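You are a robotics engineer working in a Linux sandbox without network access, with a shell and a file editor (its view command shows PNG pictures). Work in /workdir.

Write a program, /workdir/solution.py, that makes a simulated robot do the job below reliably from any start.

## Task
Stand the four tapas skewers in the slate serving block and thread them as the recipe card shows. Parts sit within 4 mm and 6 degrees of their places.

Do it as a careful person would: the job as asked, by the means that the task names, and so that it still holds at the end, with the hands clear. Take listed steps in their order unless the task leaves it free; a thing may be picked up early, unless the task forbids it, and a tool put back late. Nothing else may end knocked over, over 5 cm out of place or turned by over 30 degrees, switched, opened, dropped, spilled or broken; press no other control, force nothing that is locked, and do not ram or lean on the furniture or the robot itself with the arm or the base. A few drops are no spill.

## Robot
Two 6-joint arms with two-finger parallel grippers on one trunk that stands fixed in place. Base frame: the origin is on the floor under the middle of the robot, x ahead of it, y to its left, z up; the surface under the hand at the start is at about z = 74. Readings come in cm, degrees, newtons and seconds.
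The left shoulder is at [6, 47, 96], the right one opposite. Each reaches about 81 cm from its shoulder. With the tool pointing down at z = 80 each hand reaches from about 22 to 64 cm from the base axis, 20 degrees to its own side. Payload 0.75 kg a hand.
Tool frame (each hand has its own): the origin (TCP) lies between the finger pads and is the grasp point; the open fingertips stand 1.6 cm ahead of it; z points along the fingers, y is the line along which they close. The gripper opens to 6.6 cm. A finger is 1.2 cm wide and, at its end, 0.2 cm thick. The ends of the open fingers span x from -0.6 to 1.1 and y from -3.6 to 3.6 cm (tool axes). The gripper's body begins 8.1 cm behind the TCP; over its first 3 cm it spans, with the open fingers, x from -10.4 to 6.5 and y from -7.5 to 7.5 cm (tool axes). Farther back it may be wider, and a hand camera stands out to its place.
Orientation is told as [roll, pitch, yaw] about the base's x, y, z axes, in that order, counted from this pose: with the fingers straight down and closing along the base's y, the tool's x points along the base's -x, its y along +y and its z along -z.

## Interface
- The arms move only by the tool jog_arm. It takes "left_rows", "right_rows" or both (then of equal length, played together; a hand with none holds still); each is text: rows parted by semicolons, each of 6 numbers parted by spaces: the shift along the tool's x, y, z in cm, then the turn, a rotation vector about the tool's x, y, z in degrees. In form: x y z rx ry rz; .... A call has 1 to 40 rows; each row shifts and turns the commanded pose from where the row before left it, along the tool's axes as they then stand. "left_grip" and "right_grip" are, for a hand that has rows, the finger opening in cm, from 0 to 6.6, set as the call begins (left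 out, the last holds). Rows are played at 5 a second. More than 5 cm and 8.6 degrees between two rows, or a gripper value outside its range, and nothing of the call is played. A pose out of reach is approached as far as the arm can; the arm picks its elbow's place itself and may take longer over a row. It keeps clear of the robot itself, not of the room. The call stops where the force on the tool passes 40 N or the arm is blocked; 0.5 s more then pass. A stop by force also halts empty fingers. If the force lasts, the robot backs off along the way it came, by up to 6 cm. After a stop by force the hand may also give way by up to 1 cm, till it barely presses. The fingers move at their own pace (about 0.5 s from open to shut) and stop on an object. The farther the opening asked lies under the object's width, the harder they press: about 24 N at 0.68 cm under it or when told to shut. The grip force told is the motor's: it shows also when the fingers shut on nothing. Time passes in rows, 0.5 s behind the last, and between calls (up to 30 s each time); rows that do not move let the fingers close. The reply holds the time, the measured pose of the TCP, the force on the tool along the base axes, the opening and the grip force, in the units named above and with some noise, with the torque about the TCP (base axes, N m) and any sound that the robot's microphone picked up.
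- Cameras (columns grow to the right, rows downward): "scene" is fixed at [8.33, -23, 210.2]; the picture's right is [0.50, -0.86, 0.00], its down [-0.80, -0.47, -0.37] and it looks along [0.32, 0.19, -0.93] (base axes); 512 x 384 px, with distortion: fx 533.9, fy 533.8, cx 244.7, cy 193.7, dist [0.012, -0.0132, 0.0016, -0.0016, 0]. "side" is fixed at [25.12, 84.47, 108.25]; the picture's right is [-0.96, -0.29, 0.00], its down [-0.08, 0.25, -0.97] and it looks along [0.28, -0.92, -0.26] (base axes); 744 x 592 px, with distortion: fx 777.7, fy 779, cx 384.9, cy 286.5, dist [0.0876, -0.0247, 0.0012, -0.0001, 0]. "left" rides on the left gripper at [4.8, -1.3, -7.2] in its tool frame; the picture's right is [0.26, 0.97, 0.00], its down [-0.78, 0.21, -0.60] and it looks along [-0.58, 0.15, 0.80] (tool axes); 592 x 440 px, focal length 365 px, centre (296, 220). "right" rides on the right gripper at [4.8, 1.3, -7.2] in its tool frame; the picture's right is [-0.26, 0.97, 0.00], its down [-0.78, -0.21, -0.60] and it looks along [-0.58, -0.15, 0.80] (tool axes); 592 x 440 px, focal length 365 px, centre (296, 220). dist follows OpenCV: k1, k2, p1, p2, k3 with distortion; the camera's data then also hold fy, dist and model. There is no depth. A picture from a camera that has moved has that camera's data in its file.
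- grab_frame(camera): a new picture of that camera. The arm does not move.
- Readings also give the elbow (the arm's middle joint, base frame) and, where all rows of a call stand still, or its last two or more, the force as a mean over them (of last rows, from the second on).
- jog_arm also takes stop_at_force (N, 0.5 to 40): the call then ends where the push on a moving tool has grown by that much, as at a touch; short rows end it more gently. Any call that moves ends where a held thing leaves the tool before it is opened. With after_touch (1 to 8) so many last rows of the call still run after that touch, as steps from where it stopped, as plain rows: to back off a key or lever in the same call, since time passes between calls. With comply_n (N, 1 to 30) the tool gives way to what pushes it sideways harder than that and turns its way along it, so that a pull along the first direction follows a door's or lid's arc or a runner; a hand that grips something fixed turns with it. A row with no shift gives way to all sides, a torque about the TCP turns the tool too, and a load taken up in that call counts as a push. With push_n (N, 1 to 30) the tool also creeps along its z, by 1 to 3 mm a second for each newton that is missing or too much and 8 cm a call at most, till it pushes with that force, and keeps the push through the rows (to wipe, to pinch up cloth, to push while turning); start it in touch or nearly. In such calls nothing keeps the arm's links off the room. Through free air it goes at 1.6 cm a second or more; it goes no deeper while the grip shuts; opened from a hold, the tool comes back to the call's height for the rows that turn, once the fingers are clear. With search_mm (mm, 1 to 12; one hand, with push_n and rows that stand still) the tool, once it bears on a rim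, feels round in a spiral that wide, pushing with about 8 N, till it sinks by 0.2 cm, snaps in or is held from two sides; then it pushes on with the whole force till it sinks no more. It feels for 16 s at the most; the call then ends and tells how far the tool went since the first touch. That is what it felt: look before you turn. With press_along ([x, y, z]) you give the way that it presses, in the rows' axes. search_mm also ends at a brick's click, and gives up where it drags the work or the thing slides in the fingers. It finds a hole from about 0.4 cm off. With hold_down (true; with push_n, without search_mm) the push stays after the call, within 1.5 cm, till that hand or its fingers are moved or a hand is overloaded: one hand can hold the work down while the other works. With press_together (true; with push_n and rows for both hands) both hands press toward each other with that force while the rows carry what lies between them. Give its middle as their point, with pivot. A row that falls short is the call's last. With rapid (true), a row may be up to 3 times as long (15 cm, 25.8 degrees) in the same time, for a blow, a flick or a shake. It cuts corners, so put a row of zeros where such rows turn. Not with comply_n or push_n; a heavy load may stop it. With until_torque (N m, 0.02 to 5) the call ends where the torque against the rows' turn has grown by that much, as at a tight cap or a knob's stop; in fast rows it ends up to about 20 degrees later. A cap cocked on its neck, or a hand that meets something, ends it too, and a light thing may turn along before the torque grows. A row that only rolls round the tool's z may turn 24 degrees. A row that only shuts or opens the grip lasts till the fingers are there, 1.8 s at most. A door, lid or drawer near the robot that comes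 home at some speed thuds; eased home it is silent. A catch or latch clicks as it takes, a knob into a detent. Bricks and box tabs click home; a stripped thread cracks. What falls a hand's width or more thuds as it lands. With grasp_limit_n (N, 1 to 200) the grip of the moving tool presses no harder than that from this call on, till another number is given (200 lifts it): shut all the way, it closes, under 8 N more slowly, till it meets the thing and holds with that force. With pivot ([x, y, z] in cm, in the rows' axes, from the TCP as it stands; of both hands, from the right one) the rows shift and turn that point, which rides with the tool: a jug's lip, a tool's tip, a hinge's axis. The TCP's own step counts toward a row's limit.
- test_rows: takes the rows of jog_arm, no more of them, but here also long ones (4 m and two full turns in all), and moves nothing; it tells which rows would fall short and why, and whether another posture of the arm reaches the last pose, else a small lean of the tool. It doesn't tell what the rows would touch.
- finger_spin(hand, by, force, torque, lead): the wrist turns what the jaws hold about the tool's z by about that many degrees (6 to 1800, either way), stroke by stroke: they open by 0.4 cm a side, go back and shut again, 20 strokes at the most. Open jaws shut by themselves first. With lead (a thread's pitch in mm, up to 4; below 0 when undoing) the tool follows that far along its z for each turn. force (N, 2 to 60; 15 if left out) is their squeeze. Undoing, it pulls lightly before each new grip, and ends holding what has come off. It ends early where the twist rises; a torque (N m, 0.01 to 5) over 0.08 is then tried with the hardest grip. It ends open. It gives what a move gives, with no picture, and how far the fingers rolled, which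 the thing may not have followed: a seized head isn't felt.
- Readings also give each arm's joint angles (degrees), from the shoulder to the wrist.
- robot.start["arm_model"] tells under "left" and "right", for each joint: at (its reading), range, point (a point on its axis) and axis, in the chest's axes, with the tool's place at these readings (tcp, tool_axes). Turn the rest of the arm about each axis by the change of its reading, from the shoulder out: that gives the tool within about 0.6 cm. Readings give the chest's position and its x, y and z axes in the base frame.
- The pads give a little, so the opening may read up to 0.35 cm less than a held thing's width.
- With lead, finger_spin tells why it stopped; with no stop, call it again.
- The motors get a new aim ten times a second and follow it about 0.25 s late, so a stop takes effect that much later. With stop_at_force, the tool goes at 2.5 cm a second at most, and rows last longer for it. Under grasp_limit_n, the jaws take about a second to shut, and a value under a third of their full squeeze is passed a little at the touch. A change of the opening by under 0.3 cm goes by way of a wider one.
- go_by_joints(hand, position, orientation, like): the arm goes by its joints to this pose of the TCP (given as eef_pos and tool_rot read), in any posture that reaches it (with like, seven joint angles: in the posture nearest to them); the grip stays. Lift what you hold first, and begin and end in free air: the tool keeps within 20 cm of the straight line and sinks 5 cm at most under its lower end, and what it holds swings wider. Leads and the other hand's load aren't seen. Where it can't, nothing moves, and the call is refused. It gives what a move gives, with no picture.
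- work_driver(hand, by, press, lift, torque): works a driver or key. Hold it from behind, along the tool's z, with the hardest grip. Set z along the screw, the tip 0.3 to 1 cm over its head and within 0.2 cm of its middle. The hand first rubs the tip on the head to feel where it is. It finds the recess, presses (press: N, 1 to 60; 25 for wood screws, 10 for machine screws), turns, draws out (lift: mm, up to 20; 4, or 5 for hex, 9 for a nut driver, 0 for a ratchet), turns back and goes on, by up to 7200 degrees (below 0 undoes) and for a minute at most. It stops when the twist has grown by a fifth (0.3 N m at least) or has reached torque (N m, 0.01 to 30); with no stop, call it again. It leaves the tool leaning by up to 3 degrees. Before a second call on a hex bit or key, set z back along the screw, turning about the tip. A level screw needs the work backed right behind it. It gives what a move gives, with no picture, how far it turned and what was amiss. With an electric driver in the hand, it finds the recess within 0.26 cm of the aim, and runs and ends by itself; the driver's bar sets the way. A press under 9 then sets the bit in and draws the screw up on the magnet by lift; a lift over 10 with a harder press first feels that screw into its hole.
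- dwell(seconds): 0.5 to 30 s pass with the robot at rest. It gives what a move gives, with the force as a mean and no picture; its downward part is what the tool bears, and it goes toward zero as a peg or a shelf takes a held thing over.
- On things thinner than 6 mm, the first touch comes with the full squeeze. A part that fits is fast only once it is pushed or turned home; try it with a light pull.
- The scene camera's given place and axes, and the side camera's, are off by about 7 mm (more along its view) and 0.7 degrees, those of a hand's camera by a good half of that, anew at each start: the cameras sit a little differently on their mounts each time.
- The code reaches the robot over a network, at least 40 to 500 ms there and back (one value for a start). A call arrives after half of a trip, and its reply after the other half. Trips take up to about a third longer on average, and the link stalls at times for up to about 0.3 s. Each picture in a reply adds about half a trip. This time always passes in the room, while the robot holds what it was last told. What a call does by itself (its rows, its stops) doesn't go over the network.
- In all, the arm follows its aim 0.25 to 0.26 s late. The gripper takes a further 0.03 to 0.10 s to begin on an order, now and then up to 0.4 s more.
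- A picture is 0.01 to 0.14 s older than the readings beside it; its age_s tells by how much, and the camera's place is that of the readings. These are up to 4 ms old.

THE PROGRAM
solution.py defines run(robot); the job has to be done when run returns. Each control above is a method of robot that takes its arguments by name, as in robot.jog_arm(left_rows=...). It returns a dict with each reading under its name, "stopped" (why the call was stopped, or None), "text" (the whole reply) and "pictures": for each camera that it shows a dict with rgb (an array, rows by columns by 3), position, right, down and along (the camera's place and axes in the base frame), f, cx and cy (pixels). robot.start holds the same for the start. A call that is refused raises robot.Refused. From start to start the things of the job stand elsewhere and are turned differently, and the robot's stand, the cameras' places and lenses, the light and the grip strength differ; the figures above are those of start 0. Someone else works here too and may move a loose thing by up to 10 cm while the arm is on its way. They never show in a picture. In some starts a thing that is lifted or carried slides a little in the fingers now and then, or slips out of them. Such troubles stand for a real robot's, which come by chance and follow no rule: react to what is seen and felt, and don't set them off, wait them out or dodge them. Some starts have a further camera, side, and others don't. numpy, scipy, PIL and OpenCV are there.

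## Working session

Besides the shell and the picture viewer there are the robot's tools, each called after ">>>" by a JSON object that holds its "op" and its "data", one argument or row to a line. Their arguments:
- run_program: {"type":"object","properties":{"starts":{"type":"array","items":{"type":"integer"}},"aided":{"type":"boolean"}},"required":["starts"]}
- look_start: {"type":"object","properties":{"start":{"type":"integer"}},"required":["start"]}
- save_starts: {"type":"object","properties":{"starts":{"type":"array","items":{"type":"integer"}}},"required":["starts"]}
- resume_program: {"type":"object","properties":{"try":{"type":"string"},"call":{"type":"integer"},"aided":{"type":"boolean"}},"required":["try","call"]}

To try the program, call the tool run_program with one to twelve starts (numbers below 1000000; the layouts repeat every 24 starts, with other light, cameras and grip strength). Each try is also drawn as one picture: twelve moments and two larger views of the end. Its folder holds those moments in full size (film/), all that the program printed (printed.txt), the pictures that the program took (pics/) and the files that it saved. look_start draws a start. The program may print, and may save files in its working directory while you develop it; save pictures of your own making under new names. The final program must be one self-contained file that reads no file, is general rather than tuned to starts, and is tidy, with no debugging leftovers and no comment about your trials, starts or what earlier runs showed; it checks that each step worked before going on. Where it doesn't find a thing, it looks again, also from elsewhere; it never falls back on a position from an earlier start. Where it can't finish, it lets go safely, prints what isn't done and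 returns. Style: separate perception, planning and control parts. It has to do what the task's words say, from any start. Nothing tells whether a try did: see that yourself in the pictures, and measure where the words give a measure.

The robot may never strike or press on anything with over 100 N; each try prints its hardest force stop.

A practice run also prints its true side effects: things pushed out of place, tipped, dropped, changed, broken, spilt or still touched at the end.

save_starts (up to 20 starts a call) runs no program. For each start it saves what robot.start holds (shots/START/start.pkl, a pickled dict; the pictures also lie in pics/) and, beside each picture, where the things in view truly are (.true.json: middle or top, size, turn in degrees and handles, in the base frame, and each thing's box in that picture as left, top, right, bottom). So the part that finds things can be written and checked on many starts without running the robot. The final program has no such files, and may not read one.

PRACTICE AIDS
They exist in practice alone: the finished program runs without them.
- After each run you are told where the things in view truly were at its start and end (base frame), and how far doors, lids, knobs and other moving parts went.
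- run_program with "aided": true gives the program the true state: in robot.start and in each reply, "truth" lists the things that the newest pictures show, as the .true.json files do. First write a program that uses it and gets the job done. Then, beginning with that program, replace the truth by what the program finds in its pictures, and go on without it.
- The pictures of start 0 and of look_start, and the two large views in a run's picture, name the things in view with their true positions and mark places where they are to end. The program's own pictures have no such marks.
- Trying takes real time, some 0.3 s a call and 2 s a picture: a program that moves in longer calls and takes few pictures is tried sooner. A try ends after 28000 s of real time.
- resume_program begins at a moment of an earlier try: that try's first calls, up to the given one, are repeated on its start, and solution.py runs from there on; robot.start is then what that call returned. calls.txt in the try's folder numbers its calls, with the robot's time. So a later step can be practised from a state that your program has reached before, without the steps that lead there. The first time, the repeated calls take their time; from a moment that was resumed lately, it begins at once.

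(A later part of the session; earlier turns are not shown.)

>>> {"op": "run_program", "data": {
  "starts": [72,73,74,75,76,77,78,79,80,81,82,83],
  "aided": false
}}

```text
start 72: the program ran to its end; ended at 1482 s after 735 calls; force stops 0; side effects: none; picture: runs/021_start72/film.png
truly, at the start (base frame, cm): slate serving block middle [59.1, 4.5, 75.7], turned 114.0 degrees; tapas skewer middle [43.3, -17.0, 80.9], turned -94.0 degrees; chorizo slice middle [34.4, 7.6, 74.6], turned 29.0 degrees; manchego cube middle [61.0, 37.6, 75.0], turned -8.0 degrees; green olive middle [42.9, 35.8, 76.4], turned -137.0 degrees; tapas skewer middle [47.5, -17.3, 80.9], turned -94.0 degrees; gherkin chunk middle [63.8, -38.6, 74.9], turned -1.0 degrees; pearl onion middle [63.7, -16.0, 74.9], turned -155.0 degrees; cherry tomato middle [37.7, -28.6, 75.2], turned 135.0 degrees; tapas skewer middle [51.7, -17.6, 80.9], turned -94.0 degrees; chorizo slice middle [43.4, 13.9, 74.6], turned 120.0 degrees; manchego cube middle [66.3, 31.8, 75.0], turned 180.0 degrees; green olive middle [45.1, 1.2, 75.2], turned -32.0 degrees; tapas skewer middle [55.8, -17.9, 80.9], turned -94.0 degrees; gherkin chunk middle [52.7, -42.1, 74.9], turned 100.0 degrees; pearl onion middle [42.2, -3.2, 74.9], turned -116.0 degrees
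truly, at the end (base frame, cm): slate serving block middle [59.1, 4.5, 75.7], turned 114.0 degrees; tapas skewer middle [55.4, 12.7, 81.5], turned -131.0 degrees; chorizo slice middle [60.4, 1.7, 80.0], turned -49.0 degrees; manchego cube middle [60.4, 1.8, 81.7], turned 24.0 degrees; green olive middle [60.4, 1.6, 83.9], turned 58.0 degrees; tapas skewer middle [60.4, 1.7, 81.5], turned -172.0 degrees; gherkin chunk middle [62.8, -3.7, 80.3], turned -47.0 degrees; pearl onion middle [62.8, -3.6, 82.1], turned -119.0 degrees; cherry tomato middle [58.0, 7.3, 84.3], turned 40.0 degrees; tapas skewer middle [57.9, 7.2, 81.5], turned -141.0 degrees; chorizo slice middle [55.4, 12.6, 80.0], turned 140.0 degrees; manchego cube middle [55.5, 12.7, 81.7], turned 115.0 degrees; green olive middle [55.4, 12.7, 83.9], turned -24.0 degrees; tapas skewer middle [62.9, -3.7, 81.5], turned 155.0 degrees; gherkin chunk middle [57.8, 7.2, 80.3], turned 31.0 degrees; pearl onion middle [57.8, 7.3, 82.1], turned -121.0 degrees
The skewer did not go straight into place; trying again.
The skewer did not go straight into place; trying again.
The skewer did not go straight into place; trying again.
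Hole 1: done.
Hole 2: done.
Hole 3: done.
Hole 4: done.

start 73: the program ran to its end; ended at 1666 s after 866 calls; force stops 0; side effects: none; picture: runs/021_start73/film.png
truly, at the start (base frame, cm): slate serving block middle [58.8, -8.7, 75.7], turned 24.0 degrees; tapas skewer middle [45.7, -21.5, 80.9], turned -90.0 degrees; chorizo slice middle [62.1, 19.5, 75.5], turned 135.0 degrees; manchego cube middle [55.8, 18.8, 76.2], turned 154.0 degrees; green olive middle [63.7, 29.8, 75.2], turned -58.0 degrees; tapas skewer middle [49.9, -21.5, 80.9], turned -90.0 degrees; gherkin chunk middle [39.7, -44.3, 74.9], turned -161.0 degrees; pearl onion middle [37.5, -4.7, 74.9], turned -141.0 degrees; cherry tomato middle [37.8, -22.3, 75.2], turned 21.0 degrees; tapas skewer middle [54.1, -21.5, 80.9], turned -90.0 degrees; chorizo slice middle [41.2, 6.2, 74.6], turned 148.0 degrees; manchego cube middle [59.2, 13.1, 75.0], turned -157.0 degrees; green olive middle [43.9, 33.4, 75.2], turned 149.0 degrees; tapas skewer middle [58.3, -21.5, 80.9], turned -90.0 degrees; gherkin chunk middle [64.8, -41.8, 74.9], turned -18.0 degrees; pearl onion middle [50.7, -28.8, 76.1], turned -149.0 degrees
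truly, at the end (base frame, cm): slate serving block middle [58.8, -8.7, 75.7], turned 24.0 degrees; tapas skewer middle [56.1, -10.0, 81.5], turned -36.0 degrees; chorizo slice middle [56.2, -10.1, 80.0], turned 113.0 degrees; manchego cube middle [56.2, -10.0, 81.7], turned 23.0 degrees; green olive middle [67.2, -5.0, 83.9], turned 63.0 degrees; tapas skewer middle [50.7, -12.4, 81.5], turned -74.0 degrees; gherkin chunk middle [50.6, -12.3, 80.3], turned -108.0 degrees; pearl onion middle [50.7, -12.5, 82.1], turned -150.0 degrees; cherry tomato middle [50.7, -12.3, 84.3], turned -12.0 degrees; tapas skewer middle [67.1, -5.0, 81.5], turned -164.0 degrees; chorizo slice middle [67.1, -4.9, 80.0], turned 167.0 degrees; manchego cube middle [67.0, -5.0, 81.7], turned 116.0 degrees; green olive middle [56.2, -10.1, 83.9], turned 0.0 degrees; tapas skewer middle [61.6, -7.5, 81.5], turned -143.0 degrees; gherkin chunk middle [61.5, -7.6, 80.3], turned 43.0 degrees; pearl onion middle [61.7, -7.6, 82.1], turned -74.0 degrees
The skewer did not go straight into place; trying again.
The skewer did not go straight into place; trying again.
The skewer did not go straight into place; trying again.
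The skewer did not go straight into place; trying again.
The skewer did not go straight into place; trying again.
The skewer did not go straight into place; trying again.
Setback: the chorizo is not where it was.
Setback: the manchego has moved.
Hole 1: done.
Hole 2: done.
Hole 3: done.
Hole 4: done.

start 74: the program ran to its end; ended at 1611 s after 803 calls; force stops 0; side effects: none; picture: runs/021_start74/film.png
truly, at the start (base frame, cm): slate serving block middle [58.5, 9.9, 75.7], turned 172.0 degrees; tapas skewer middle [38.8, -3.8, 80.9], turned -111.0 degrees; chorizo slice middle [66.2, 34.5, 75.8], turned 119.0 degrees; manchego cube middle [73.5, 38.4, 75.0], turned -153.0 degrees; green olive middle [40.8, 26.8, 75.2], turned -42.0 degrees; tapas skewer middle [42.7, -5.3, 80.9], turned -111.0 degrees; gherkin chunk middle [40.4, -28.4, 74.9], turned 162.0 degrees; pearl onion middle [62.8, -29.5, 74.9], turned -80.0 degrees; cherry tomato middle [50.7, -27.9, 75.2], turned 107.0 degrees; tapas skewer middle [46.6, -6.7, 80.9], turned -111.0 degrees; chorizo slice middle [55.6, 18.9, 74.6], turned 90.0 degrees; manchego cube middle [50.5, 38.2, 75.0], turned 118.0 degrees; green olive middle [46.0, 48.2, 75.2], turned -163.0 degrees; tapas skewer middle [50.6, -8.2, 80.9], turned -111.0 degrees; gherkin chunk middle [64.3, -10.6, 74.9], turned -107.0 degrees; pearl onion middle [51.0, -18.4, 76.1], turned -33.0 degrees
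truly, at the end (base frame, cm): slate serving block middle [58.5, 9.9, 75.7], turned 172.0 degrees; tapas skewer middle [55.5, 10.4, 81.5], turned -157.0 degrees; chorizo slice middle [61.5, 9.6, 80.0], turned 30.0 degrees; manchego cube middle [61.4, 9.6, 81.7], turned 172.0 degrees; green olive middle [61.4, 9.4, 83.9], turned 157.0 degrees; tapas skewer middle [61.5, 9.5, 81.5], turned -38.0 degrees; gherkin chunk middle [67.4, 8.7, 80.3], turned 2.0 degrees; pearl onion middle [67.4, 8.7, 82.1], turned 147.0 degrees; cherry tomato middle [67.4, 8.7, 84.3], turned -167.0 degrees; tapas skewer middle [67.4, 8.6, 81.5], turned -33.0 degrees; chorizo slice middle [49.4, 11.3, 80.0], turned 81.0 degrees; manchego cube middle [49.4, 11.2, 81.7], turned -9.0 degrees; green olive middle [49.5, 11.2, 83.9], turned 108.0 degrees; tapas skewer middle [49.5, 11.2, 81.5], turned -170.0 degrees; gherkin chunk middle [55.5, 10.5, 80.3], turned 76.0 degrees; pearl onion middle [55.5, 10.3, 82.1], turned 69.0 degrees
Setback: the chorizo has moved.
The onion did not go straight into place; trying again.
Setback: the manchego has moved.
Hole 1: done.
Hole 2: done.
Hole 3: done.
Hole 4: done.

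start 75: the program ran to its end; ended at 1283 s after 672 calls; force stops 0; side effects: none; picture: runs/021_start75/film.png
truly, at the start (base frame, cm): slate serving block middle [34.3, 6.5, 75.7], turned -92.0 degrees; tapas skewer middle [44.9, -14.0, 80.9], turned -93.0 degrees; chorizo slice middle [50.2, 12.0, 74.6], turned 98.0 degrees; manchego cube middle [68.2, 29.0, 75.0], turned 42.0 degrees; green olive middle [39.0, 35.6, 75.2], turned 167.0 degrees; tapas skewer middle [49.0, -14.3, 80.9], turned -93.0 degrees; gherkin chunk middle [39.5, -18.0, 74.9], turned 169.0 degrees; pearl onion middle [44.4, 5.5, 74.9], turned -53.0 degrees; cherry tomato middle [58.7, -0.7, 75.2], turned 3.0 degrees; tapas skewer middle [53.2, -14.5, 80.9], turned -93.0 degrees; chorizo slice middle [61.0, 26.5, 75.8], turned -115.0 degrees; manchego cube middle [59.3, 41.7, 75.0], turned -10.0 degrees; green olive middle [55.8, 19.9, 75.2], turned 102.0 degrees; tapas skewer middle [57.4, -14.7, 80.9], turned -93.0 degrees; gherkin chunk middle [44.7, -38.6, 74.9], turned 113.0 degrees; pearl onion middle [66.7, -27.6, 74.9], turned -14.0 degrees
truly, at the end (base frame, cm): slate serving block middle [34.3, 6.5, 75.7], turned -92.0 degrees; tapas skewer middle [34.2, 3.5, 81.5], turned -14.0 degrees; chorizo slice middle [34.2, 3.4, 80.0], turned 105.0 degrees; manchego cube middle [34.3, 3.6, 81.7], turned -1.0 degrees; green olive middle [34.7, 15.6, 83.9], turned 94.0 degrees; tapas skewer middle [34.0, -2.5, 81.5], turned -74.0 degrees; gherkin chunk middle [34.4, 9.3, 80.3], turned -129.0 degrees; pearl onion middle [34.3, 9.4, 82.1], turned -87.0 degrees; cherry tomato middle [34.1, -2.6, 84.3], turned 57.0 degrees; tapas skewer middle [34.7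, 15.5, 81.5], turned -118.0 degrees; chorizo slice middle [34.6, 15.4, 80.0], turned -83.0 degrees; manchego cube middle [34.6, 15.6, 81.7], turned -92.0 degrees; green olive middle [34.2, 3.4, 83.9], turned -11.0 degrees; tapas skewer middle [34.4, 9.4, 81.5], turned -161.0 degrees; gherkin chunk middle [34.1, -2.4, 80.3], turned 81.0 degrees; pearl onion middle [33.9, -2.5, 82.1], turned 0.0 degrees
Setback: the chorizo has moved.
Hole 1: done.
Hole 2: done.
Hole 3: done.
Hole 4: done.

start 76: the program ran to its end; ended at 1647 s after 784 calls; force stops 0; side effects: none; picture: runs/021_start76/film.png
truly, at the start (base frame, cm): slate serving block middle [53.7, 4.2, 75.7], turned -92.0 degrees; tapas skewer middle [38.0, -15.2, 80.9], turned -105.0 degrees; chorizo slice middle [72.5, 24.5, 74.6], turned -74.0 degrees; manchego cube middle [56.6, 23.1, 75.0], turned 145.0 degrees; green olive middle [63.8, 28.3, 75.2], turned -114.0 degrees; tapas skewer middle [42.1, -16.3, 80.9], turned -105.0 degrees; gherkin chunk middle [41.7, -37.0, 74.9], turned -22.0 degrees; pearl onion middle [40.3, -25.3, 74.9], turned -154.0 degrees; cherry tomato middle [61.9, -9.5, 75.2], turned 159.0 degrees; tapas skewer middle [46.1, -17.4, 80.9], turned -105.0 degrees; chorizo slice middle [41.4, -2.6, 74.6], turned -56.0 degrees; manchego cube middle [43.7, 12.8, 75.0], turned -78.0 degrees; green olive middle [37.1, 2.3, 75.2], turned -164.0 degrees; tapas skewer middle [50.2, -18.5, 80.9], turned -105.0 degrees; gherkin chunk middle [44.4, -7.9, 74.9], turned 96.0 degrees; pearl onion middle [66.5, -28.7, 74.9], turned -42.0 degrees
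truly, at the end (base frame, cm): slate serving block middle [53.7, 4.2, 75.7], turned -92.0 degrees; tapas skewer middle [54.0, 13.3, 81.5], turned -161.0 degrees; chorizo slice middle [53.6, 1.3, 80.0], turned -74.0 degrees; manchego cube middle [54.0, 13.2, 81.7], turned 178.0 degrees; green olive middle [53.7, 1.2, 83.9], turned -127.0 degrees; tapas skewer middle [53.4, -4.7, 81.5], turned -137.0 degrees; gherkin chunk middle [53.5, -4.7, 80.3], turned 178.0 degrees; pearl onion middle [53.8, 7.2, 82.1], turned -30.0 degrees; cherry tomato middle [53.9, 7.2, 84.3], turned 118.0 degrees; tapas skewer middle [53.8, 7.3, 81.5], turned -136.0 degrees; chorizo slice middle [54.0, 13.4, 80.0], turned -64.0 degrees; manchego cube middle [53.6, 1.4, 81.7], turned -92.0 degrees; green olive middle [54.0, 13.3, 83.9], turned -161.0 degrees; tapas skewer middle [53.6, 1.3, 81.5], turned -20.0 degrees; gherkin chunk middle [53.8, 7.2, 80.3], turned 116.0 degrees; pearl onion middle [53.5, -4.7, 82.1], turned -44.0 degrees
The skewer did not go straight into place; trying again.
The skewer did not go straight into place; trying again.
The skewer did not go straight into place; trying again.
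The skewer did not go straight into place; trying again.
The skewer did not go straight into place; trying again.
Setback: the chorizo has moved.
Hole 1: done.
Hole 2: done.
Hole 3: done.
Hole 4: done.

start 77: the program ran to its end; ended at 1499 s after 814 calls; force stops 0; side effects: none; picture: runs/021_start77/film.png
truly, at the start (base frame, cm): slate serving block middle [52.3, 2.8, 75.7], turned 93.0 degrees; tapas skewer middle [45.8, -16.2, 80.9], turned -81.0 degrees; chorizo slice middle [36.1, 34.9, 74.6], turned 45.0 degrees; manchego cube middle [38.6, 9.4, 75.0], turned -92.0 degrees; green olive middle [53.1, 42.0, 75.2], turned -74.0 degrees; tapas skewer middle [49.9, -15.6, 80.9], turned -81.0 degrees; gherkin chunk middle [46.2, -40.2, 74.9], turned 100.0 degrees; pearl onion middle [40.4, -12.2, 74.9], turned 177.0 degrees; cherry tomato middle [36.5, -22.2, 75.2], turned 37.0 degrees; tapas skewer middle [54.1, -14.9, 80.9], turned -81.0 degrees; chorizo slice middle [43.0, 0.2, 74.6], turned 145.0 degrees; manchego cube middle [61.9, -2.5, 75.0], turned 4.0 degrees; green olive middle [36.9, 21.2, 75.2], turned 51.0 degrees; tapas skewer middle [58.2, -14.3, 80.9], turned -81.0 degrees; gherkin chunk middle [62.2, -40.8, 74.9], turned 136.0 degrees; pearl onion middle [59.2, -25.5, 76.1], turned 126.0 degrees
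truly, at the end (base frame, cm): slate serving block middle [52.3, 2.8, 75.7], turned 93.0 degrees; tapas skewer middle [52.9, -6.1, 81.5], turned -57.0 degrees; chorizo slice middle [51.8, 11.8, 80.0], turned 128.0 degrees; manchego cube middle [51.9, 11.8, 81.7], turned 4.0 degrees; green olive middle [51.8, 12.0, 83.9], turned -141.0 degrees; tapas skewer middle [52.1, 5.8, 81.5], turned -132.0 degrees; gherkin chunk middle [52.0, 5.7, 80.3], turned -44.0 degrees; pearl onion middle [52.1, 5.7, 82.1], turned 152.0 degrees; cherry tomato middle [52.9, -6.1, 84.3], turned 97.0 degrees; tapas skewer middle [52.5, -0.2, 81.5], turned -127.0 degrees; chorizo slice middle [52.4, -0.2, 80.0], turned 107.0 degrees; manchego cube middle [52.5, -0.3, 81.7], turned 3.0 degrees; green olive middle [52.5, -0.2, 83.9], turned 174.0 degrees; tapas skewer middle [51.8, 11.8, 81.5], turned -110.0 degrees; gherkin chunk middle [52.8, -6.2, 80.3], turned 175.0 degrees; pearl onion middle [52.9, -6.1, 82.1], turned 92.0 degrees
The skewer did not go straight into place; trying again.
The skewer did not go straight into place; trying again.
The skewer did not go straight into place; trying again.
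The skewer did not go straight into place; trying again.
The skewer did not go straight into place; trying again.
The skewer did not go straight into place; trying again.
The gherkin did not go straight into place; trying again.
The manchego did not go straight into place; trying again.
Hole 1: done.
Hole 2: done.
Hole 3: done.
Hole 4: done.

start 78: the program ran to its end; ended at 1292 s after 691 calls; force stops 0; side effects: none; picture: runs/021_start78/film.png
truly, at the start (base frame, cm): slate serving block middle [39.6, -2.1, 75.7], turned -3.0 degrees; tapas skewer middle [47.7, -14.2, 80.9], turned -100.0 degrees; chorizo slice middle [64.3, 8.0, 74.6], turned 11.0 degrees; manchego cube middle [65.4, 43.8, 75.0], turned -173.0 degrees; green olive middle [49.5, 6.0, 75.2], turned 141.0 degrees; tapas skewer middle [51.9, -15.0, 80.9], turned -100.0 degrees; gherkin chunk middle [69.6, -17.4, 74.9], turned 71.0 degrees; pearl onion middle [68.8, -25.1, 74.9], turned 170.0 degrees; cherry tomato middle [58.2, 0.5, 75.2], turned 49.0 degrees; tapas skewer middle [56.0, -15.7, 80.9], turned -100.0 degrees; chorizo slice middle [38.5, 20.2, 74.6], turned -127.0 degrees; manchego cube middle [63.2, 19.3, 75.0], turned -2.0 degrees; green olive middle [44.4, 38.5, 75.2], turned -146.0 degrees; tapas skewer middle [60.1, -16.4, 80.9], turned -100.0 degrees; gherkin chunk middle [69.6, -35.9, 74.9], turned 138.0 degrees; pearl onion middle [51.1, -27.9, 76.1], turned 178.0 degrees
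truly, at the end (base frame, cm): slate serving block middle [39.6, -2.1, 75.7], turned -3.0 degrees; tapas skewer middle [30.6, -1.7, 81.5], turned -99.0 degrees; chorizo slice middle [42.5, -2.3, 80.0], turned -62.0 degrees; manchego cube middle [42.7, -2.3, 81.7], turned -3.0 degrees; green olive middle [42.5, -2.2, 83.9], turned 144.0 degrees; tapas skewer middle [36.6, -2.0, 81.5], turned -172.0 degrees; gherkin chunk middle [36.6, -2.1, 80.3], turned 147.0 degrees; pearl onion middle [48.4, -2.6, 82.1], turned -154.0 degrees; cherry tomato middle [48.5, -2.6, 84.3], turned 27.0 degrees; tapas skewer middle [42.6, -2.3, 81.5], turned -135.0 degrees; chorizo slice middle [30.7, -1.7, 80.0], turned -179.0 degrees; manchego cube middle [30.6, -1.6, 81.7], turned -92.0 degrees; green olive middle [30.7, -1.7, 83.9], turned 98.0 degrees; tapas skewer middle [48.5, -2.6, 81.5], turned -138.0 degrees; gherkin chunk middle [48.5, -2.6, 80.3], turned -164.0 degrees; pearl onion middle [36.6, -2.1, 82.1], turned -169.0 degrees
The skewer did not go straight into place; trying again.
Hole 1: done.
Hole 2: done.
Hole 3: done.
Hole 4: done.

start 79: the program ran to its end; ended at 1265 s after 669 calls; force stops 0; side effects: none; picture: runs/021_start79/film.png
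truly, at the start (base frame, cm): slate serving block middle [44.1, -3.3, 75.7], turned -106.0 degrees; tapas skewer middle [47.3, -26.8, 80.9], turned -69.0 degrees; chorizo slice middle [60.4, 28.2, 74.6], turned 44.0 degrees; manchego cube middle [38.2, 15.3, 75.0], turned 14.0 degrees; green olive middle [43.7, 28.6, 75.2], turned -130.0 degrees; tapas skewer middle [51.3, -25.3, 80.9], turned -69.0 degrees; gherkin chunk middle [61.4, -9.7, 74.9], turned -33.0 degrees; pearl onion middle [67.7, -24.6, 74.9], turned -114.0 degrees; cherry tomato middle [55.6, -13.2, 75.2], turned 135.0 degrees; tapas skewer middle [55.2, -23.8, 80.9], turned -69.0 degrees; chorizo slice middle [60.5, -0.8, 74.6], turned -61.0 degrees; manchego cube middle [55.3, 9.1, 75.0], turned 158.0 degrees; green olive middle [65.5, 13.7, 75.2], turned 26.0 degrees; tapas skewer middle [59.1, -22.3, 80.9], turned -69.0 degrees; gherkin chunk middle [52.0, -50.1, 74.9], turned 117.0 degrees; pearl onion middle [63.2, -35.8, 74.9], turned 6.0 degrees
truly, at the end (base frame, cm): slate serving block middle [44.1, -3.3, 75.7], turned -106.0 degrees; tapas skewer middle [44.9, -0.4, 81.5], turned -80.0 degrees; chorizo slice middle [46.6, 5.5, 80.0], turned 79.0 degrees; manchego cube middle [46.7, 5.4, 81.7], turned 75.0 degrees; green olive middle [46.6, 5.5, 83.9], turned -97.0 degrees; tapas skewer middle [43.3, -6.1, 81.5], turned -25.0 degrees; gherkin chunk middle [44.8, -0.3, 80.3], turned -66.0 degrees; pearl onion middle [44.8, -0.3, 82.1], turned -60.0 degrees; cherry tomato middle [41.9, -12.0, 84.3], turned 169.0 degrees; tapas skewer middle [46.6, 5.4, 81.5], turned -117.0 degrees; chorizo slice middle [43.2, -6.2, 80.0], turned -128.0 degrees; manchego cube middle [43.3, -6.0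, 81.7], turned -106.0 degrees; green olive middle [43.4, -6.0, 83.9], turned 12.0 degrees; tapas skewer middle [41.8, -11.9, 81.5], turned -5.0 degrees; gherkin chunk middle [41.8, -11.9, 80.3], turned -121.0 degrees; pearl onion middle [41.9, -12.0, 82.1], turned 92.0 degrees
The onion did not go straight into place; trying again.
Hole 1: done.
Hole 2: done.
Hole 3: done.
Hole 4: done.

start 80: the program ran to its end; ended at 1304 s after 688 calls; force stops 0; side effects: none; picture: runs/021_start80/film.png
truly, at the start (base frame, cm): slate serving block middle [36.3, -16.3, 75.7], turned -90.0 degrees; tapas skewer middle [47.4, -27.8, 80.9], turned -87.0 degrees; chorizo slice middle [32.3, 21.6, 74.6], turned 109.0 degrees; manchego cube middle [68.0, 14.7, 75.0], turned -54.0 degrees; green olive middle [62.9, 15.2, 75.2], turned -140.0 degrees; tapas skewer middle [51.6, -27.6, 80.9], turned -87.0 degrees; gherkin chunk middle [62.2, -8.1, 74.9], turned -35.0 degrees; pearl onion middle [36.2, -34.6, 74.9], turned -134.0 degrees; cherry tomato middle [47.1, -50.9, 75.2], turned -12.0 degrees; tapas skewer middle [55.8, -27.3, 80.9], turned -87.0 degrees; chorizo slice middle [44.1, 2.6, 74.6], turned -159.0 degrees; manchego cube middle [39.0, 27.0, 75.0], turned -40.0 degrees; green olive middle [52.2, 28.5, 75.2], turned 177.0 degrees; tapas skewer middle [60.0, -27.1, 80.9], turned -87.0 degrees; gherkin chunk middle [67.2, -18.8, 74.9], turned -17.0 degrees; pearl onion middle [43.5, -21.6, 74.9], turned 79.0 degrees
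truly, at the end (base frame, cm): slate serving block middle [36.3, -16.3, 75.7], turned -90.0 degrees; tapas skewer middle [36.4, -7.2, 81.5], turned 151.0 degrees; chorizo slice middle [36.5, -7.2, 80.0], turned -108.0 degrees; manchego cube middle [36.3, -19.2, 81.7], turned 89.0 degrees; green olive middle [36.5, -7.3, 83.9], turned 146.0 degrees; tapas skewer middle [36.3, -25.2, 81.5], turned -154.0 degrees; gherkin chunk middle [36.3, -13.4, 80.3], turned 101.0 degrees; pearl onion middle [36.4, -25.2, 82.1], turned -124.0 degrees; cherry tomato middle [36.2, -25.3, 84.3], turned 32.0 degrees; tapas skewer middle [36.3, -13.3, 81.5], turned 139.0 degrees; chorizo slice middle [36.3, -19.2, 80.0], turned 159.0 degrees; manchego cube middle [36.4, -7.3, 81.7], turned 89.0 degrees; green olive middle [36.2, -19.3, 83.9], turned -140.0 degrees; tapas skewer middle [36.3, -19.2, 81.5], turned -50.0 degrees; gherkin chunk middle [36.4, -25.2, 80.3], turned 106.0 degrees; pearl onion middle [36.3, -13.3, 82.1], turned 100.0 degrees
Setback: a skewer in the block cannot be made out.
Hole 1: done.
Hole 2: done.
Hole 3: done.
Hole 4: done.

start 81: the program ran to its end; ended at 1365 s after 705 calls; force stops 0; side effects: none; picture: runs/021_start81/film.png
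truly, at the start (base frame, cm): slate serving block middle [46.2, 4.5, 75.7], turned -7.0 degrees; tapas skewer middle [56.5, -24.3, 80.9], turned -85.0 degrees; chorizo slice middle [59.1, -12.1, 74.6], turned 175.0 degrees; manchego cube middle [39.0, 20.4, 75.0], turned -69.0 degrees; green olive middle [44.7, 20.0, 76.4], turned -174.0 degrees; tapas skewer middle [60.7, -23.9, 80.9], turned -85.0 degrees; gherkin chunk middle [41.9, -13.1, 74.9], turned -91.0 degrees; pearl onion middle [51.4, -15.2, 74.9], turned -12.0 degrees; cherry tomato middle [59.9, -6.7, 75.2], turned 78.0 degrees; tapas skewer middle [64.9, -23.6, 80.9], turned -85.0 degrees; chorizo slice middle [39.5, 30.5, 74.6], turned 70.0 degrees; manchego cube middle [45.0, -4.3, 75.0], turned -132.0 degrees; green olive middle [65.0, 27.3, 75.2], turned 140.0 degrees; tapas skewer middle [69.1, -23.2, 80.9], turned -85.0 degrees; gherkin chunk middle [39.3, -20.9, 74.9], turned 4.0 degrees; pearl onion middle [35.8, -32.7, 74.9], turned -111.0 degrees
truly, at the end (base frame, cm): slate serving block middle [46.2, 4.5, 75.7], turned -7.0 degrees; tapas skewer middle [43.1, 4.9, 81.5], turned -68.0 degrees; chorizo slice middle [49.1, 4.1, 80.0], turned -149.0 degrees; manchego cube middle [49.1, 4.2, 81.7], turned 83.0 degrees; green olive middle [37.2, 5.5, 83.9], turned 92.0 degrees; tapas skewer middle [37.2, 5.6, 81.5], turned -45.0 degrees; gherkin chunk middle [43.1, 4.9, 80.3], turned -47.0 degrees; pearl onion middle [43.2, 4.8, 82.1], turned 2.0 degrees; cherry tomato middle [55.0, 3.3, 84.3], turned 73.0 degrees; tapas skewer middle [49.1, 4.2, 81.5], turned -138.0 degrees; chorizo slice middle [37.2, 5.7, 80.0], turned 73.0 degrees; manchego cube middle [37.1, 5.5, 81.7], turned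 -96.0 degrees; green olive middle [49.1, 4.2, 83.9], turned 133.0 degrees; tapas skewer middle [55.1, 3.4, 81.5], turned -123.0 degrees; gherkin chunk middle [55.0, 3.3, 80.3], turned 156.0 degrees; pearl onion middle [55.0, 3.4, 82.1], turned 104.0 degrees
The skewer did not go straight into place; trying again.
The skewer did not go straight into place; trying again.
The skewer did not go straight into place; trying again.
The skewer did not go straight into place; trying again.
Hole 1: done.
Hole 2: done.
Hole 3: done.
Hole 4: done.

start 82: the program ran to its end; ended at 1294 s after 694 calls; force stops 0; side effects: none; picture: runs/021_start82/film.png
truly, at the start (base frame, cm): slate serving block middle [43.0, -1.4, 75.7], turned -143.0 degrees; tapas skewer middle [42.6, -21.8, 80.9], turned -71.0 degrees; chorizo slice middle [45.1, 17.1, 75.8], turned -58.0 degrees; manchego cube middle [60.7, 28.4, 75.0], turned -29.0 degrees; green olive middle [34.0, 17.6, 76.4], turned 134.0 degrees; tapas skewer middle [46.5, -20.5, 80.9], turned -71.0 degrees; gherkin chunk middle [62.5, -13.8, 74.9], turned -153.0 degrees; pearl onion middle [66.9, -25.5, 74.9], turned -64.0 degrees; cherry tomato middle [63.9, -35.0, 75.2], turned -28.0 degrees; tapas skewer middle [50.5, -19.1, 80.9], turned -71.0 degrees; chorizo slice middle [64.0, -5.5, 74.6], turned 142.0 degrees; manchego cube middle [68.1, 8.7, 75.0], turned 124.0 degrees; green olive middle [57.1, 17.8, 75.0], turned -76.0 degrees; tapas skewer middle [54.5, -17.8, 80.9], turned -71.0 degrees; gherkin chunk middle [55.0, -37.4, 76.1], turned 168.0 degrees; pearl onion middle [43.7, -49.8, 74.9], turned -147.0 degrees
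truly, at the end (base frame, cm): slate serving block middle [43.0, -1.4, 75.7], turned -143.0 degrees; tapas skewer middle [45.4, 0.3, 81.5], turned -8.0 degrees; chorizo slice middle [50.4, 4.0, 80.0], turned -47.0 degrees; manchego cube middle [50.4, 4.0, 81.7], turned -52.0 degrees; green olive middle [40.7, -3.4, 83.9], turned 92.0 degrees; tapas skewer middle [35.9, -6.8, 81.5], turned -55.0 degrees; gherkin chunk middle [35.9, -6.9, 80.3], turned -84.0 degrees; pearl onion middle [45.4, 0.2, 82.1], turned -35.0 degrees; cherry tomato middle [45.4, 0.2, 84.3], turned 16.0 degrees; tapas skewer middle [50.3, 4.0, 81.5], turned -128.0 degrees; chorizo slice middle [40.6, -3.2, 80.0], turned -120.0 degrees; manchego cube middle [40.7, -3.3, 81.7], turned -53.0 degrees; green olive middle [50.1, 4.0, 83.9], turned 25.0 degrees; tapas skewer middle [40.7, -3.3, 81.5], turned -145.0 degrees; gherkin chunk middle [45.4, 0.2, 80.3], turned -135.0 degrees; pearl onion middle [35.9, -6.8, 82.1], turned -42.0 degrees
The skewer did not go straight into place; trying again.
The chorizo did not go straight into place; trying again.
Setback: the manchego is not where it was.
Hole 1: done.
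Hole 2: done.
Hole 3: done.
Hole 4: done.

start 83: the program ran to its end; ended at 1263 s after 689 calls; force stops 0; side effects: none; picture: runs/021_start83/film.png
truly, at the start (base frame, cm): slate serving block middle [49.3, -9.6, 75.7], turned -87.0 degrees; tapas skewer middle [45.7, -26.5, 80.9], turned -90.0 degrees; chorizo slice middle [63.2, 7.7, 74.6], turned 117.0 degrees; manchego cube middle [38.9, 6.9, 75.0], turned -18.0 degrees; green olive middle [61.5, -4.8, 75.2], turned -61.0 degrees; tapas skewer middle [49.9, -26.5, 80.9], turned -90.0 degrees; gherkin chunk middle [65.0, -12.8, 74.9], turned 131.0 degrees; pearl onion middle [41.1, -26.7, 74.9], turned -177.0 degrees; cherry tomato middle [38.1, -19.2, 75.2], turned -39.0 degrees; tapas skewer middle [54.1, -26.5, 80.9], turned -90.0 degrees; chorizo slice middle [47.6, 7.4, 74.6], turned -6.0 degrees; manchego cube middle [36.9, 19.3, 75.0], turned 162.0 degrees; green olive middle [50.0, 25.2, 76.4], turned -137.0 degrees; tapas skewer middle [58.3, -26.5, 80.9], turned -90.0 degrees; gherkin chunk middle [49.2, -50.3, 74.9], turned 162.0 degrees; pearl onion middle [46.0, -37.5, 75.1], turned -126.0 degrees
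truly, at the end (base frame, cm): slate serving block middle [49.3, -9.6, 75.7], turned -87.0 degrees; tapas skewer middle [48.7, -0.6, 81.5], turned -106.0 degrees; chorizo slice middle [48.7, -0.6, 80.0], turned 121.0 degrees; manchego cube middle [49.4, -12.5, 81.7], turned -85.0 degrees; green olive middle [49.6, -12.6, 83.9], turned -118.0 degrees; tapas skewer middle [49.8, -18.5, 81.5], turned 165.0 degrees; gherkin chunk middle [49.2, -6.5, 80.3], turned 129.0 degrees; pearl onion middle [49.1, -6.5, 82.1], turned -94.0 degrees; cherry tomato middle [49.0, -6.6, 84.3], turned -52.0 degrees; tapas skewer middle [49.5, -12.5, 81.5], turned -84.0 degrees; chorizo slice middle [49.6, -12.5, 80.0], turned -44.0 degrees; manchego cube middle [48.7, -0.6, 81.7], turned -87.0 degrees; green olive middle [48.7, -0.7, 83.9], turned 154.0 degrees; tapas skewer middle [49.1, -6.6, 81.5], turned -156.0 degrees; gherkin chunk middle [49.9, -18.6, 80.3], turned -133.0 degrees; pearl onion middle [49.9, -18.6, 82.1], turned 99.0 degrees
The skewer did not go straight into place; trying again.
Hole 1: done.
Hole 2: done.
Hole 3: done.
Hole 4: done.
```

View /workdir/runs/021_start74/film.png

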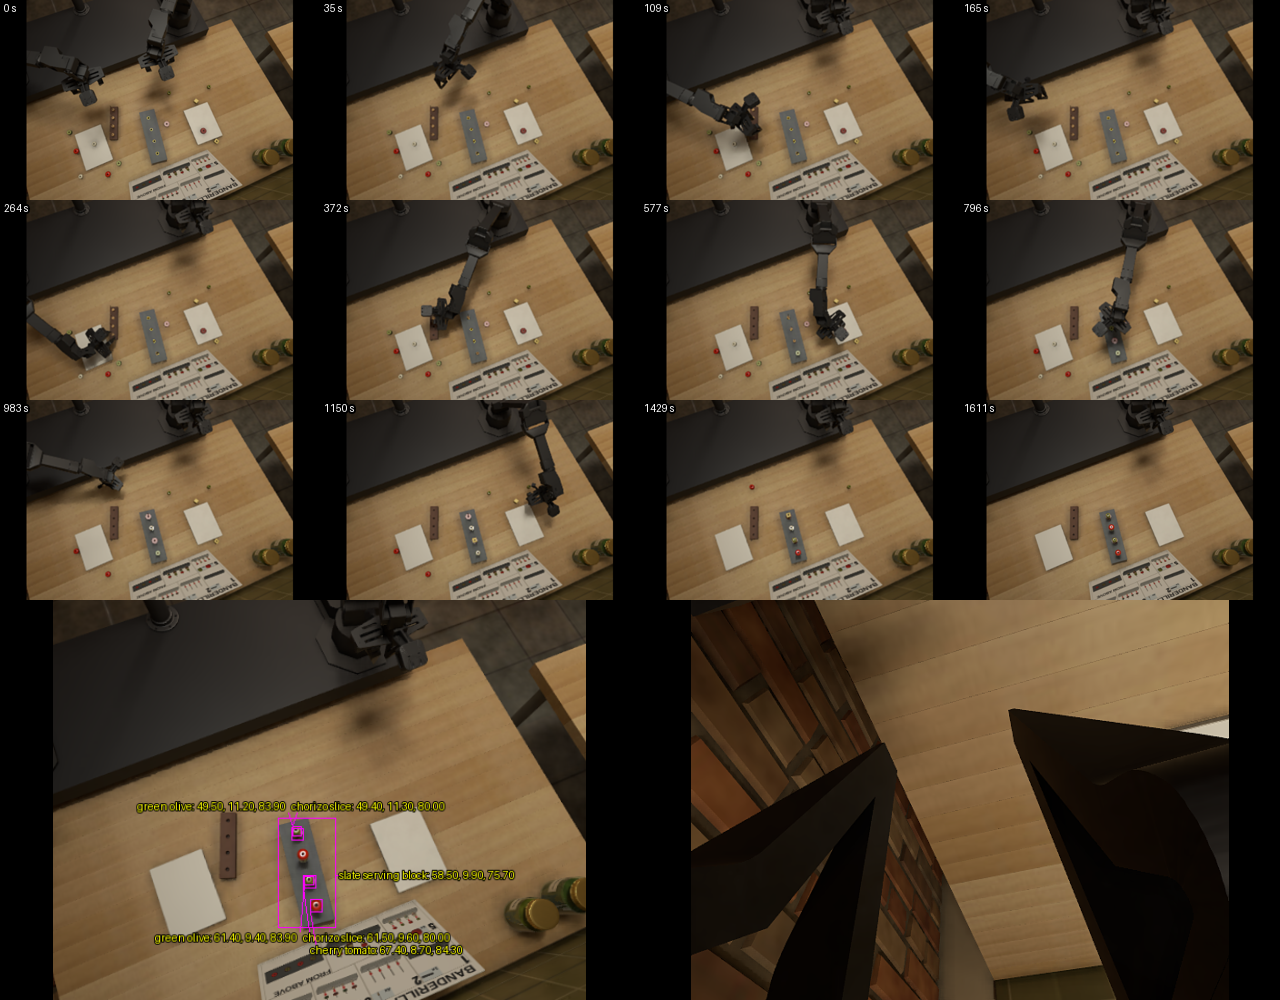

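```bash
cd /workdir; ls runs/021_start74 | grep -v state_; ls runs/021_start74/film; for s in 72 73 74 75 76 77 78 79 80 81 82 83; do echo $s $(tail -1 runs/021_start$s/notes.txt) R$(grep -c Rethink runs/021_start$s/notes.txt) righted$(grep -c "righted True" runs/021_start$s/notes.txt); done
```

```text
calls.pkl
calls.txt
film
film.png
notes.txt
pics
printed.txt
solution.py
00_0s.png
01_35s.png
02_109s.png
03_165s.png
04_264s.png
05_372s.png
06_577s.png
07_796s.png
08_983s.png
09_1150s.png
10_1429s.png
11_1611s.png
72 735 END cpu 95 clock 1482 R1 righted0
73 866 END cpu 110 clock 1666 R2 righted0
74 803 END cpu 91 clock 1611 R0 righted0
75 672 END cpu 103 clock 1283 R1 righted0
76 784 END cpu 90 clock 1646 R1 righted0
77 814 END cpu 90 clock 1499 R0 righted0
78 691 END cpu 104 clock 1292 R0 righted1
79 669 END cpu 93 clock 1265 R0 righted0
80 688 END cpu 106 clock 1304 R1 righted0
81 705 END cpu 93 clock 1365 R0 righted0
82 694 END cpu 99 clock 1294 R0 righted0
83 689 END cpu 99 clock 1263 R2 righted0
```

```bash
cd /workdir; for s in 73 74 75 76 80 82; do echo "--- $s"; grep -B5 -A7 Setback runs/021_start$s/notes.txt | grep -v "^[0-9]*  seated.*skewer" | cut -c1-170 | head -44; done
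```

```text
--- 73
313  held 0.94 [ 0.57 -0.02  1.42] moved 0.02 0.3 axis [-0.72 -0.   -0.69] w 2.92
316  home [0.13 0.17 0.48] [-1.4, -1.7, 1.4]
320  seated 0.84 chorizo [ 0.26  0.11 -0.04] t0.3  1 
320 === left chorizo [62.37 19.01 75.49] t49 h-0 -> 2 cost 12.6 lean 15 drop 0.0 open 4.6
325  follow 0.44 chorizo [62.39 19.1  74.72] t2 h0 d [ 0.02  0.09 -0.78] 2
325 !!! Setback the chorizo is not where it was
335  follow 0.96 olive [63.98 29.31 75.22] t2 h0 d [-0.01 -0.02  0.02] 3
335  follow 0.97 manchego [59.27 12.6  75.02] t1 h22 d [-0.08 -0.01 -0.01] 3
335  follow 0.99 manchego [55.95 18.37 76.21] t0 h64 d [-0.06 -0.02 -0.02] 3
335  follow 0.90 chorizo [62.31 18.99 75.49] t48 h0 d [-0.06 -0.02 -0.01] 3
335 update 3 views; missing {} stacks [2, 1, 1, 1] blk [58.74 -9.15 74.  ] ['chorizo [62.31 18.99 75.49] t48 h0']
335 === left chorizo [62.31 18.99 75.49] t48 h0 -> 2 cost 14.3 lean 15 drop 1.4 open 4.6
340  follow 1.06 chorizo [62.26 18.99 75.49] t48 h-2 d [-0.05  0.   -0.  ] 2
--
429  held 0.94 [ 0.86 -0.01  1.14] moved 0.01 0.3 axis [-0.03 -0.   -1.  ] w 2.26
433  home [-0.08  0.13  0.19] [0.7, 1.2, 0.9]
437  seated 0.89 gherkin [ 0.01 -0.09  0.12] t0.6  1 
437 === left manchego [55.95 18.37 76.21] t0 h64 -> [26.  0. 75.] cost 18.0 lean 0 drop 0.0 open 3.9
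442  follow 1.07 manchego [55.95 18.26 76.21] t0 h-26 d [-0.   -0.11  0.  ] 2
444 !!! Setback the manchego has moved
455  follow 0.92 olive [63.92 29.3  75.2 ] t0 h0 d [-0.05 -0.   -0.02] 3
455  follow 0.97 manchego [59.23 12.65 75.  ] t0 h21 d [-0.03  0.05 -0.02] 3
455  follow 0.05 manchego [55.25 17.78 76.22] t1 h0 d [-0.7  -0.48  0.01] 3
455  seated 0.90 chorizo [-0.04  0.05  0.02] t2.2  2 
455  seated 0.22 manchego [-0.23  0.2  -0.08] t0.6 yaw -28.6 2 
455  seated 0.82 gherkin [-0.01  0.34 -0.03] t1.6  2 
--- 74
246  held 0.92 [0.42 0.01 1.35] moved 0.01 0.3 axis [-0.71  0.   -0.7 ] w 2.28
249  home [-0.    0.09  0.21] [-0.6, 1.0, 1.3]
253  seated 0.84 gherkin [0.08 0.18 0.08] t0.5  1 
253 === left chorizo [66.41 35.36 75.86] t0 h0 -> 2 cost 5.0 lean 35 drop 0.0 open 4.6
257  follow 1.07 chorizo [66.52 35.45 75.87] t1 h0 d [0.11 0.09 0.01] 2
259 !!! Setback the chorizo has moved
271  follow 1.05 chorizo [56.   19.55 74.67] t1 h0 d [ 0.01 -0.03 -0.01] 2
271  follow -0.03 chorizo [66.6  33.13 75.85] t0 h0 d [ 0.08 -2.32 -0.02] 3
271  follow 1.01 olive [41.04 27.36 75.2 ] t0 h0 d [ 0.01 -0.02  0.  ] 2
271  follow 0.99 manchego [73.65 39.33 75.01] t0 h27 d [ 0.02 -0.05 -0.  ] 3
271  seated 0.10 chorizo [ 0.31  0.19 -0.25] t1.5  3 
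--
503  home [-0.17  0.16 -0.36] [-5.9, 4.0, 1.5]
507  seated 0.92 onion [0.02 0.19 0.09] t0.8  1 
507 === left manchego [73.65 39.33 75.01] t0 h27 -> 2 cost 8.1 lean 35 drop 0.0 open 3.9
511  follow 1.04 manchego [73.83 39.41 75.01] t1 h27 d [0.18 0.08 0.01] 2
513  track manchego [73.82 39.44 74.87] t1 h27
515 !!! Setback the manchego has moved
527  follow 0.88 manchego [74.43 39.29 75.02] t1 h19 d [ 0.6  -0.14  0.15] 3
527 update 3 views; missing {} stacks [2, 3, 2, 3] blk [58.91 10.63 74.  ] ['manchego [50.66 38.96 75.08] t90 h28']
527 === left manchego [74.43 39.29 75.02] t1 h19 -> 2 cost 11.5 lean 35 drop 0.0 open 4.2
531  follow 1.06 manchego [74.58 39.34 75.02] t1 h19 d [ 0.16  0.05 -0.  ] 2
533  track manchego [74.6  39.33 74.87] t1 h18
535  track manchego [74.59 39.32 74.9 ] t1 h18
539  held 0.93 [0.39 0.04 0.94] moved 0.15 16.0 axis [-0.58 -0.02 -0.81] w 1.97
--- 75
273  held 0.93 [0.47 0.   0.94] moved 0.02 0.3 axis [-0.02 -0.   -1.  ] w 2.28
277  home [0.08 0.29 0.37] [-0.7, -0.7, 1.1]
281  seated 0.90 gherkin [0.16 0.26 0.12] t3.5  1 
281 === left chorizo [60.71 26.21 75.87] t1 h0 -> 2 cost 1.6 lean 10 drop 0.0 open 4.6
286  follow 1.02 chorizo [60.8  26.15 75.87] t1 h0 d [ 0.09 -0.06 -0.  ] 2
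288 !!! Setback the chorizo has moved
299  follow 1.03 chorizo [49.79 11.58 74.66] t0 h0 d [-0.05 -0.1  -0.01] 2
299  follow 0.11 chorizo [60.24 25.03 75.85] t0 h0 d [-0.56 -1.11 -0.02] 3
299  follow 0.90 olive [55.41 19.56 75.22] t2 h0 d [-0.   -0.03  0.02] 3
299  follow 1.01 manchego [68.08 28.69 75.01] t0 h43 d [ 0.13  0.03 -0.  ] 3
299  follow 0.74 onion [44.03  5.39 75.1 ] t86 h145 d [0.11 0.17 0.11] 2
299 update 3 views; missing {} stacks [1, 2, 1, 2] blk [33.83  6.24 74.  ] ['onion [44.03  5.39 75.1 ] t86 h145']
299 === left chorizo [49.79 11.58 74.66] t0 h0 -> 2 cost 1.1 lean 5 drop 0.0 open 4.6
--- 76
397  home [ 0.01 -0.08  0.54] [0.4, -0.4, 1.2]
401  seated 0.89 gherkin [ 0.02 -0.07  0.03] t0.8  1 
401 === left chorizo [41.71 -2.34 74.68] t1 h0 -> 0 cost 1.4 lean 15 drop 0.0 open 4.6
405  follow 1.02 chorizo [41.76 -2.38 74.67] t1 h0 d [ 0.04 -0.04 -0.01] 2
407  track chorizo [41.76 -2.34 74.59] t1 h0
409 !!! Setback the chorizo has moved
421  follow -0.03 chorizo [41.11 -2.33 74.65] t0 h0 d [-0.64  0.01  0.07] 3
421  follow 1.04 manchego [43.94 13.25 75.02] t1 h13 d [ 0.04  0.17 -0.03] 2
421  follow 1.07 olive [37.33  2.53 75.21] t1 h0 d [ 0.02  0.02 -0.01] 3
421  follow 0.90 tomato [ 68.18 -20.32  75.21] t1 h0 d [-0.02 -0.01  0.  ] 2
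421  seated 0.76 gherkin [-0.03 -0.06 -0.04] t1.6  2 
421  seated 0.85 chorizo [ 0.06  0.06 -0.04] t0.6  2 
--- 80
642 === right skewer [ 35.81 -19.29  78.52] t0 h0
648  righted False
648 === right skewer [ 35.83 -25.18  78.45] t0 h0
654 !!! Setback a skewer in the block cannot be made out
664  seated 0.86 tomato [0.03 0.05 0.03] t1.0  3 
664  seated 0.90 olive [-0.02 -0.01 -0.01] t1.0  3 
664  seated 0.87 tomato [ 0.09  0.11 -0.02] t0.3  3 
664 update 3 views; missing {} stacks [4, 4, 4, 4] blk [ 35.74 -16.28  74.  ] []
--- 82
437  held 0.94 [0.25 0.03 1.07] moved 0.19 14.0 axis [-0.79 -0.03 -0.61] w 1.99
440  held 0.93 [0.28 0.03 1.  ] moved 0.07 0.6 axis [-0.79 -0.03 -0.61] w 1.98
446  follow 1.03 manchego [26.41  6.09 75.02] t1 h13 d [0.41 0.09 0.02] 1
446 === right manchego [26.41  6.09 75.02] t1 h13 -> 2 cost 1.2 lean 5 drop 0.0 open 3.7
451  follow 0.41 manchego [26.32  5.92 75.39] t60 h9 d [-0.09 -0.17  0.37] 2
451 !!! Setback the manchego is not where it was
462  follow 1.07 olive [35.12 17.51 76.41] t1 h0 d [-0.02 -0.05  0.01] 3
462  follow 1.03 manchego [26.22  6.01 75.01] t1 h99 d [-0.19 -0.08 -0.  ] 3
462  seated 0.89 chorizo [ 0.14 -0.01 -0.03] t0.7  2 
462  seated 0.79 gherkin [-0.01 -0.04  0.02] t0.4  3 
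462 update 3 views; missing {} stacks [3, 3, 2, 2] blk [44.1  -1.56 74.  ] ['olive [58.3  17.78 75.02] t83 h-173']
462 === right manchego [26.22  6.01 75.01] t1 h99 -> 2 cost 1.4 lean 15 drop 0.0 open 3.7
```

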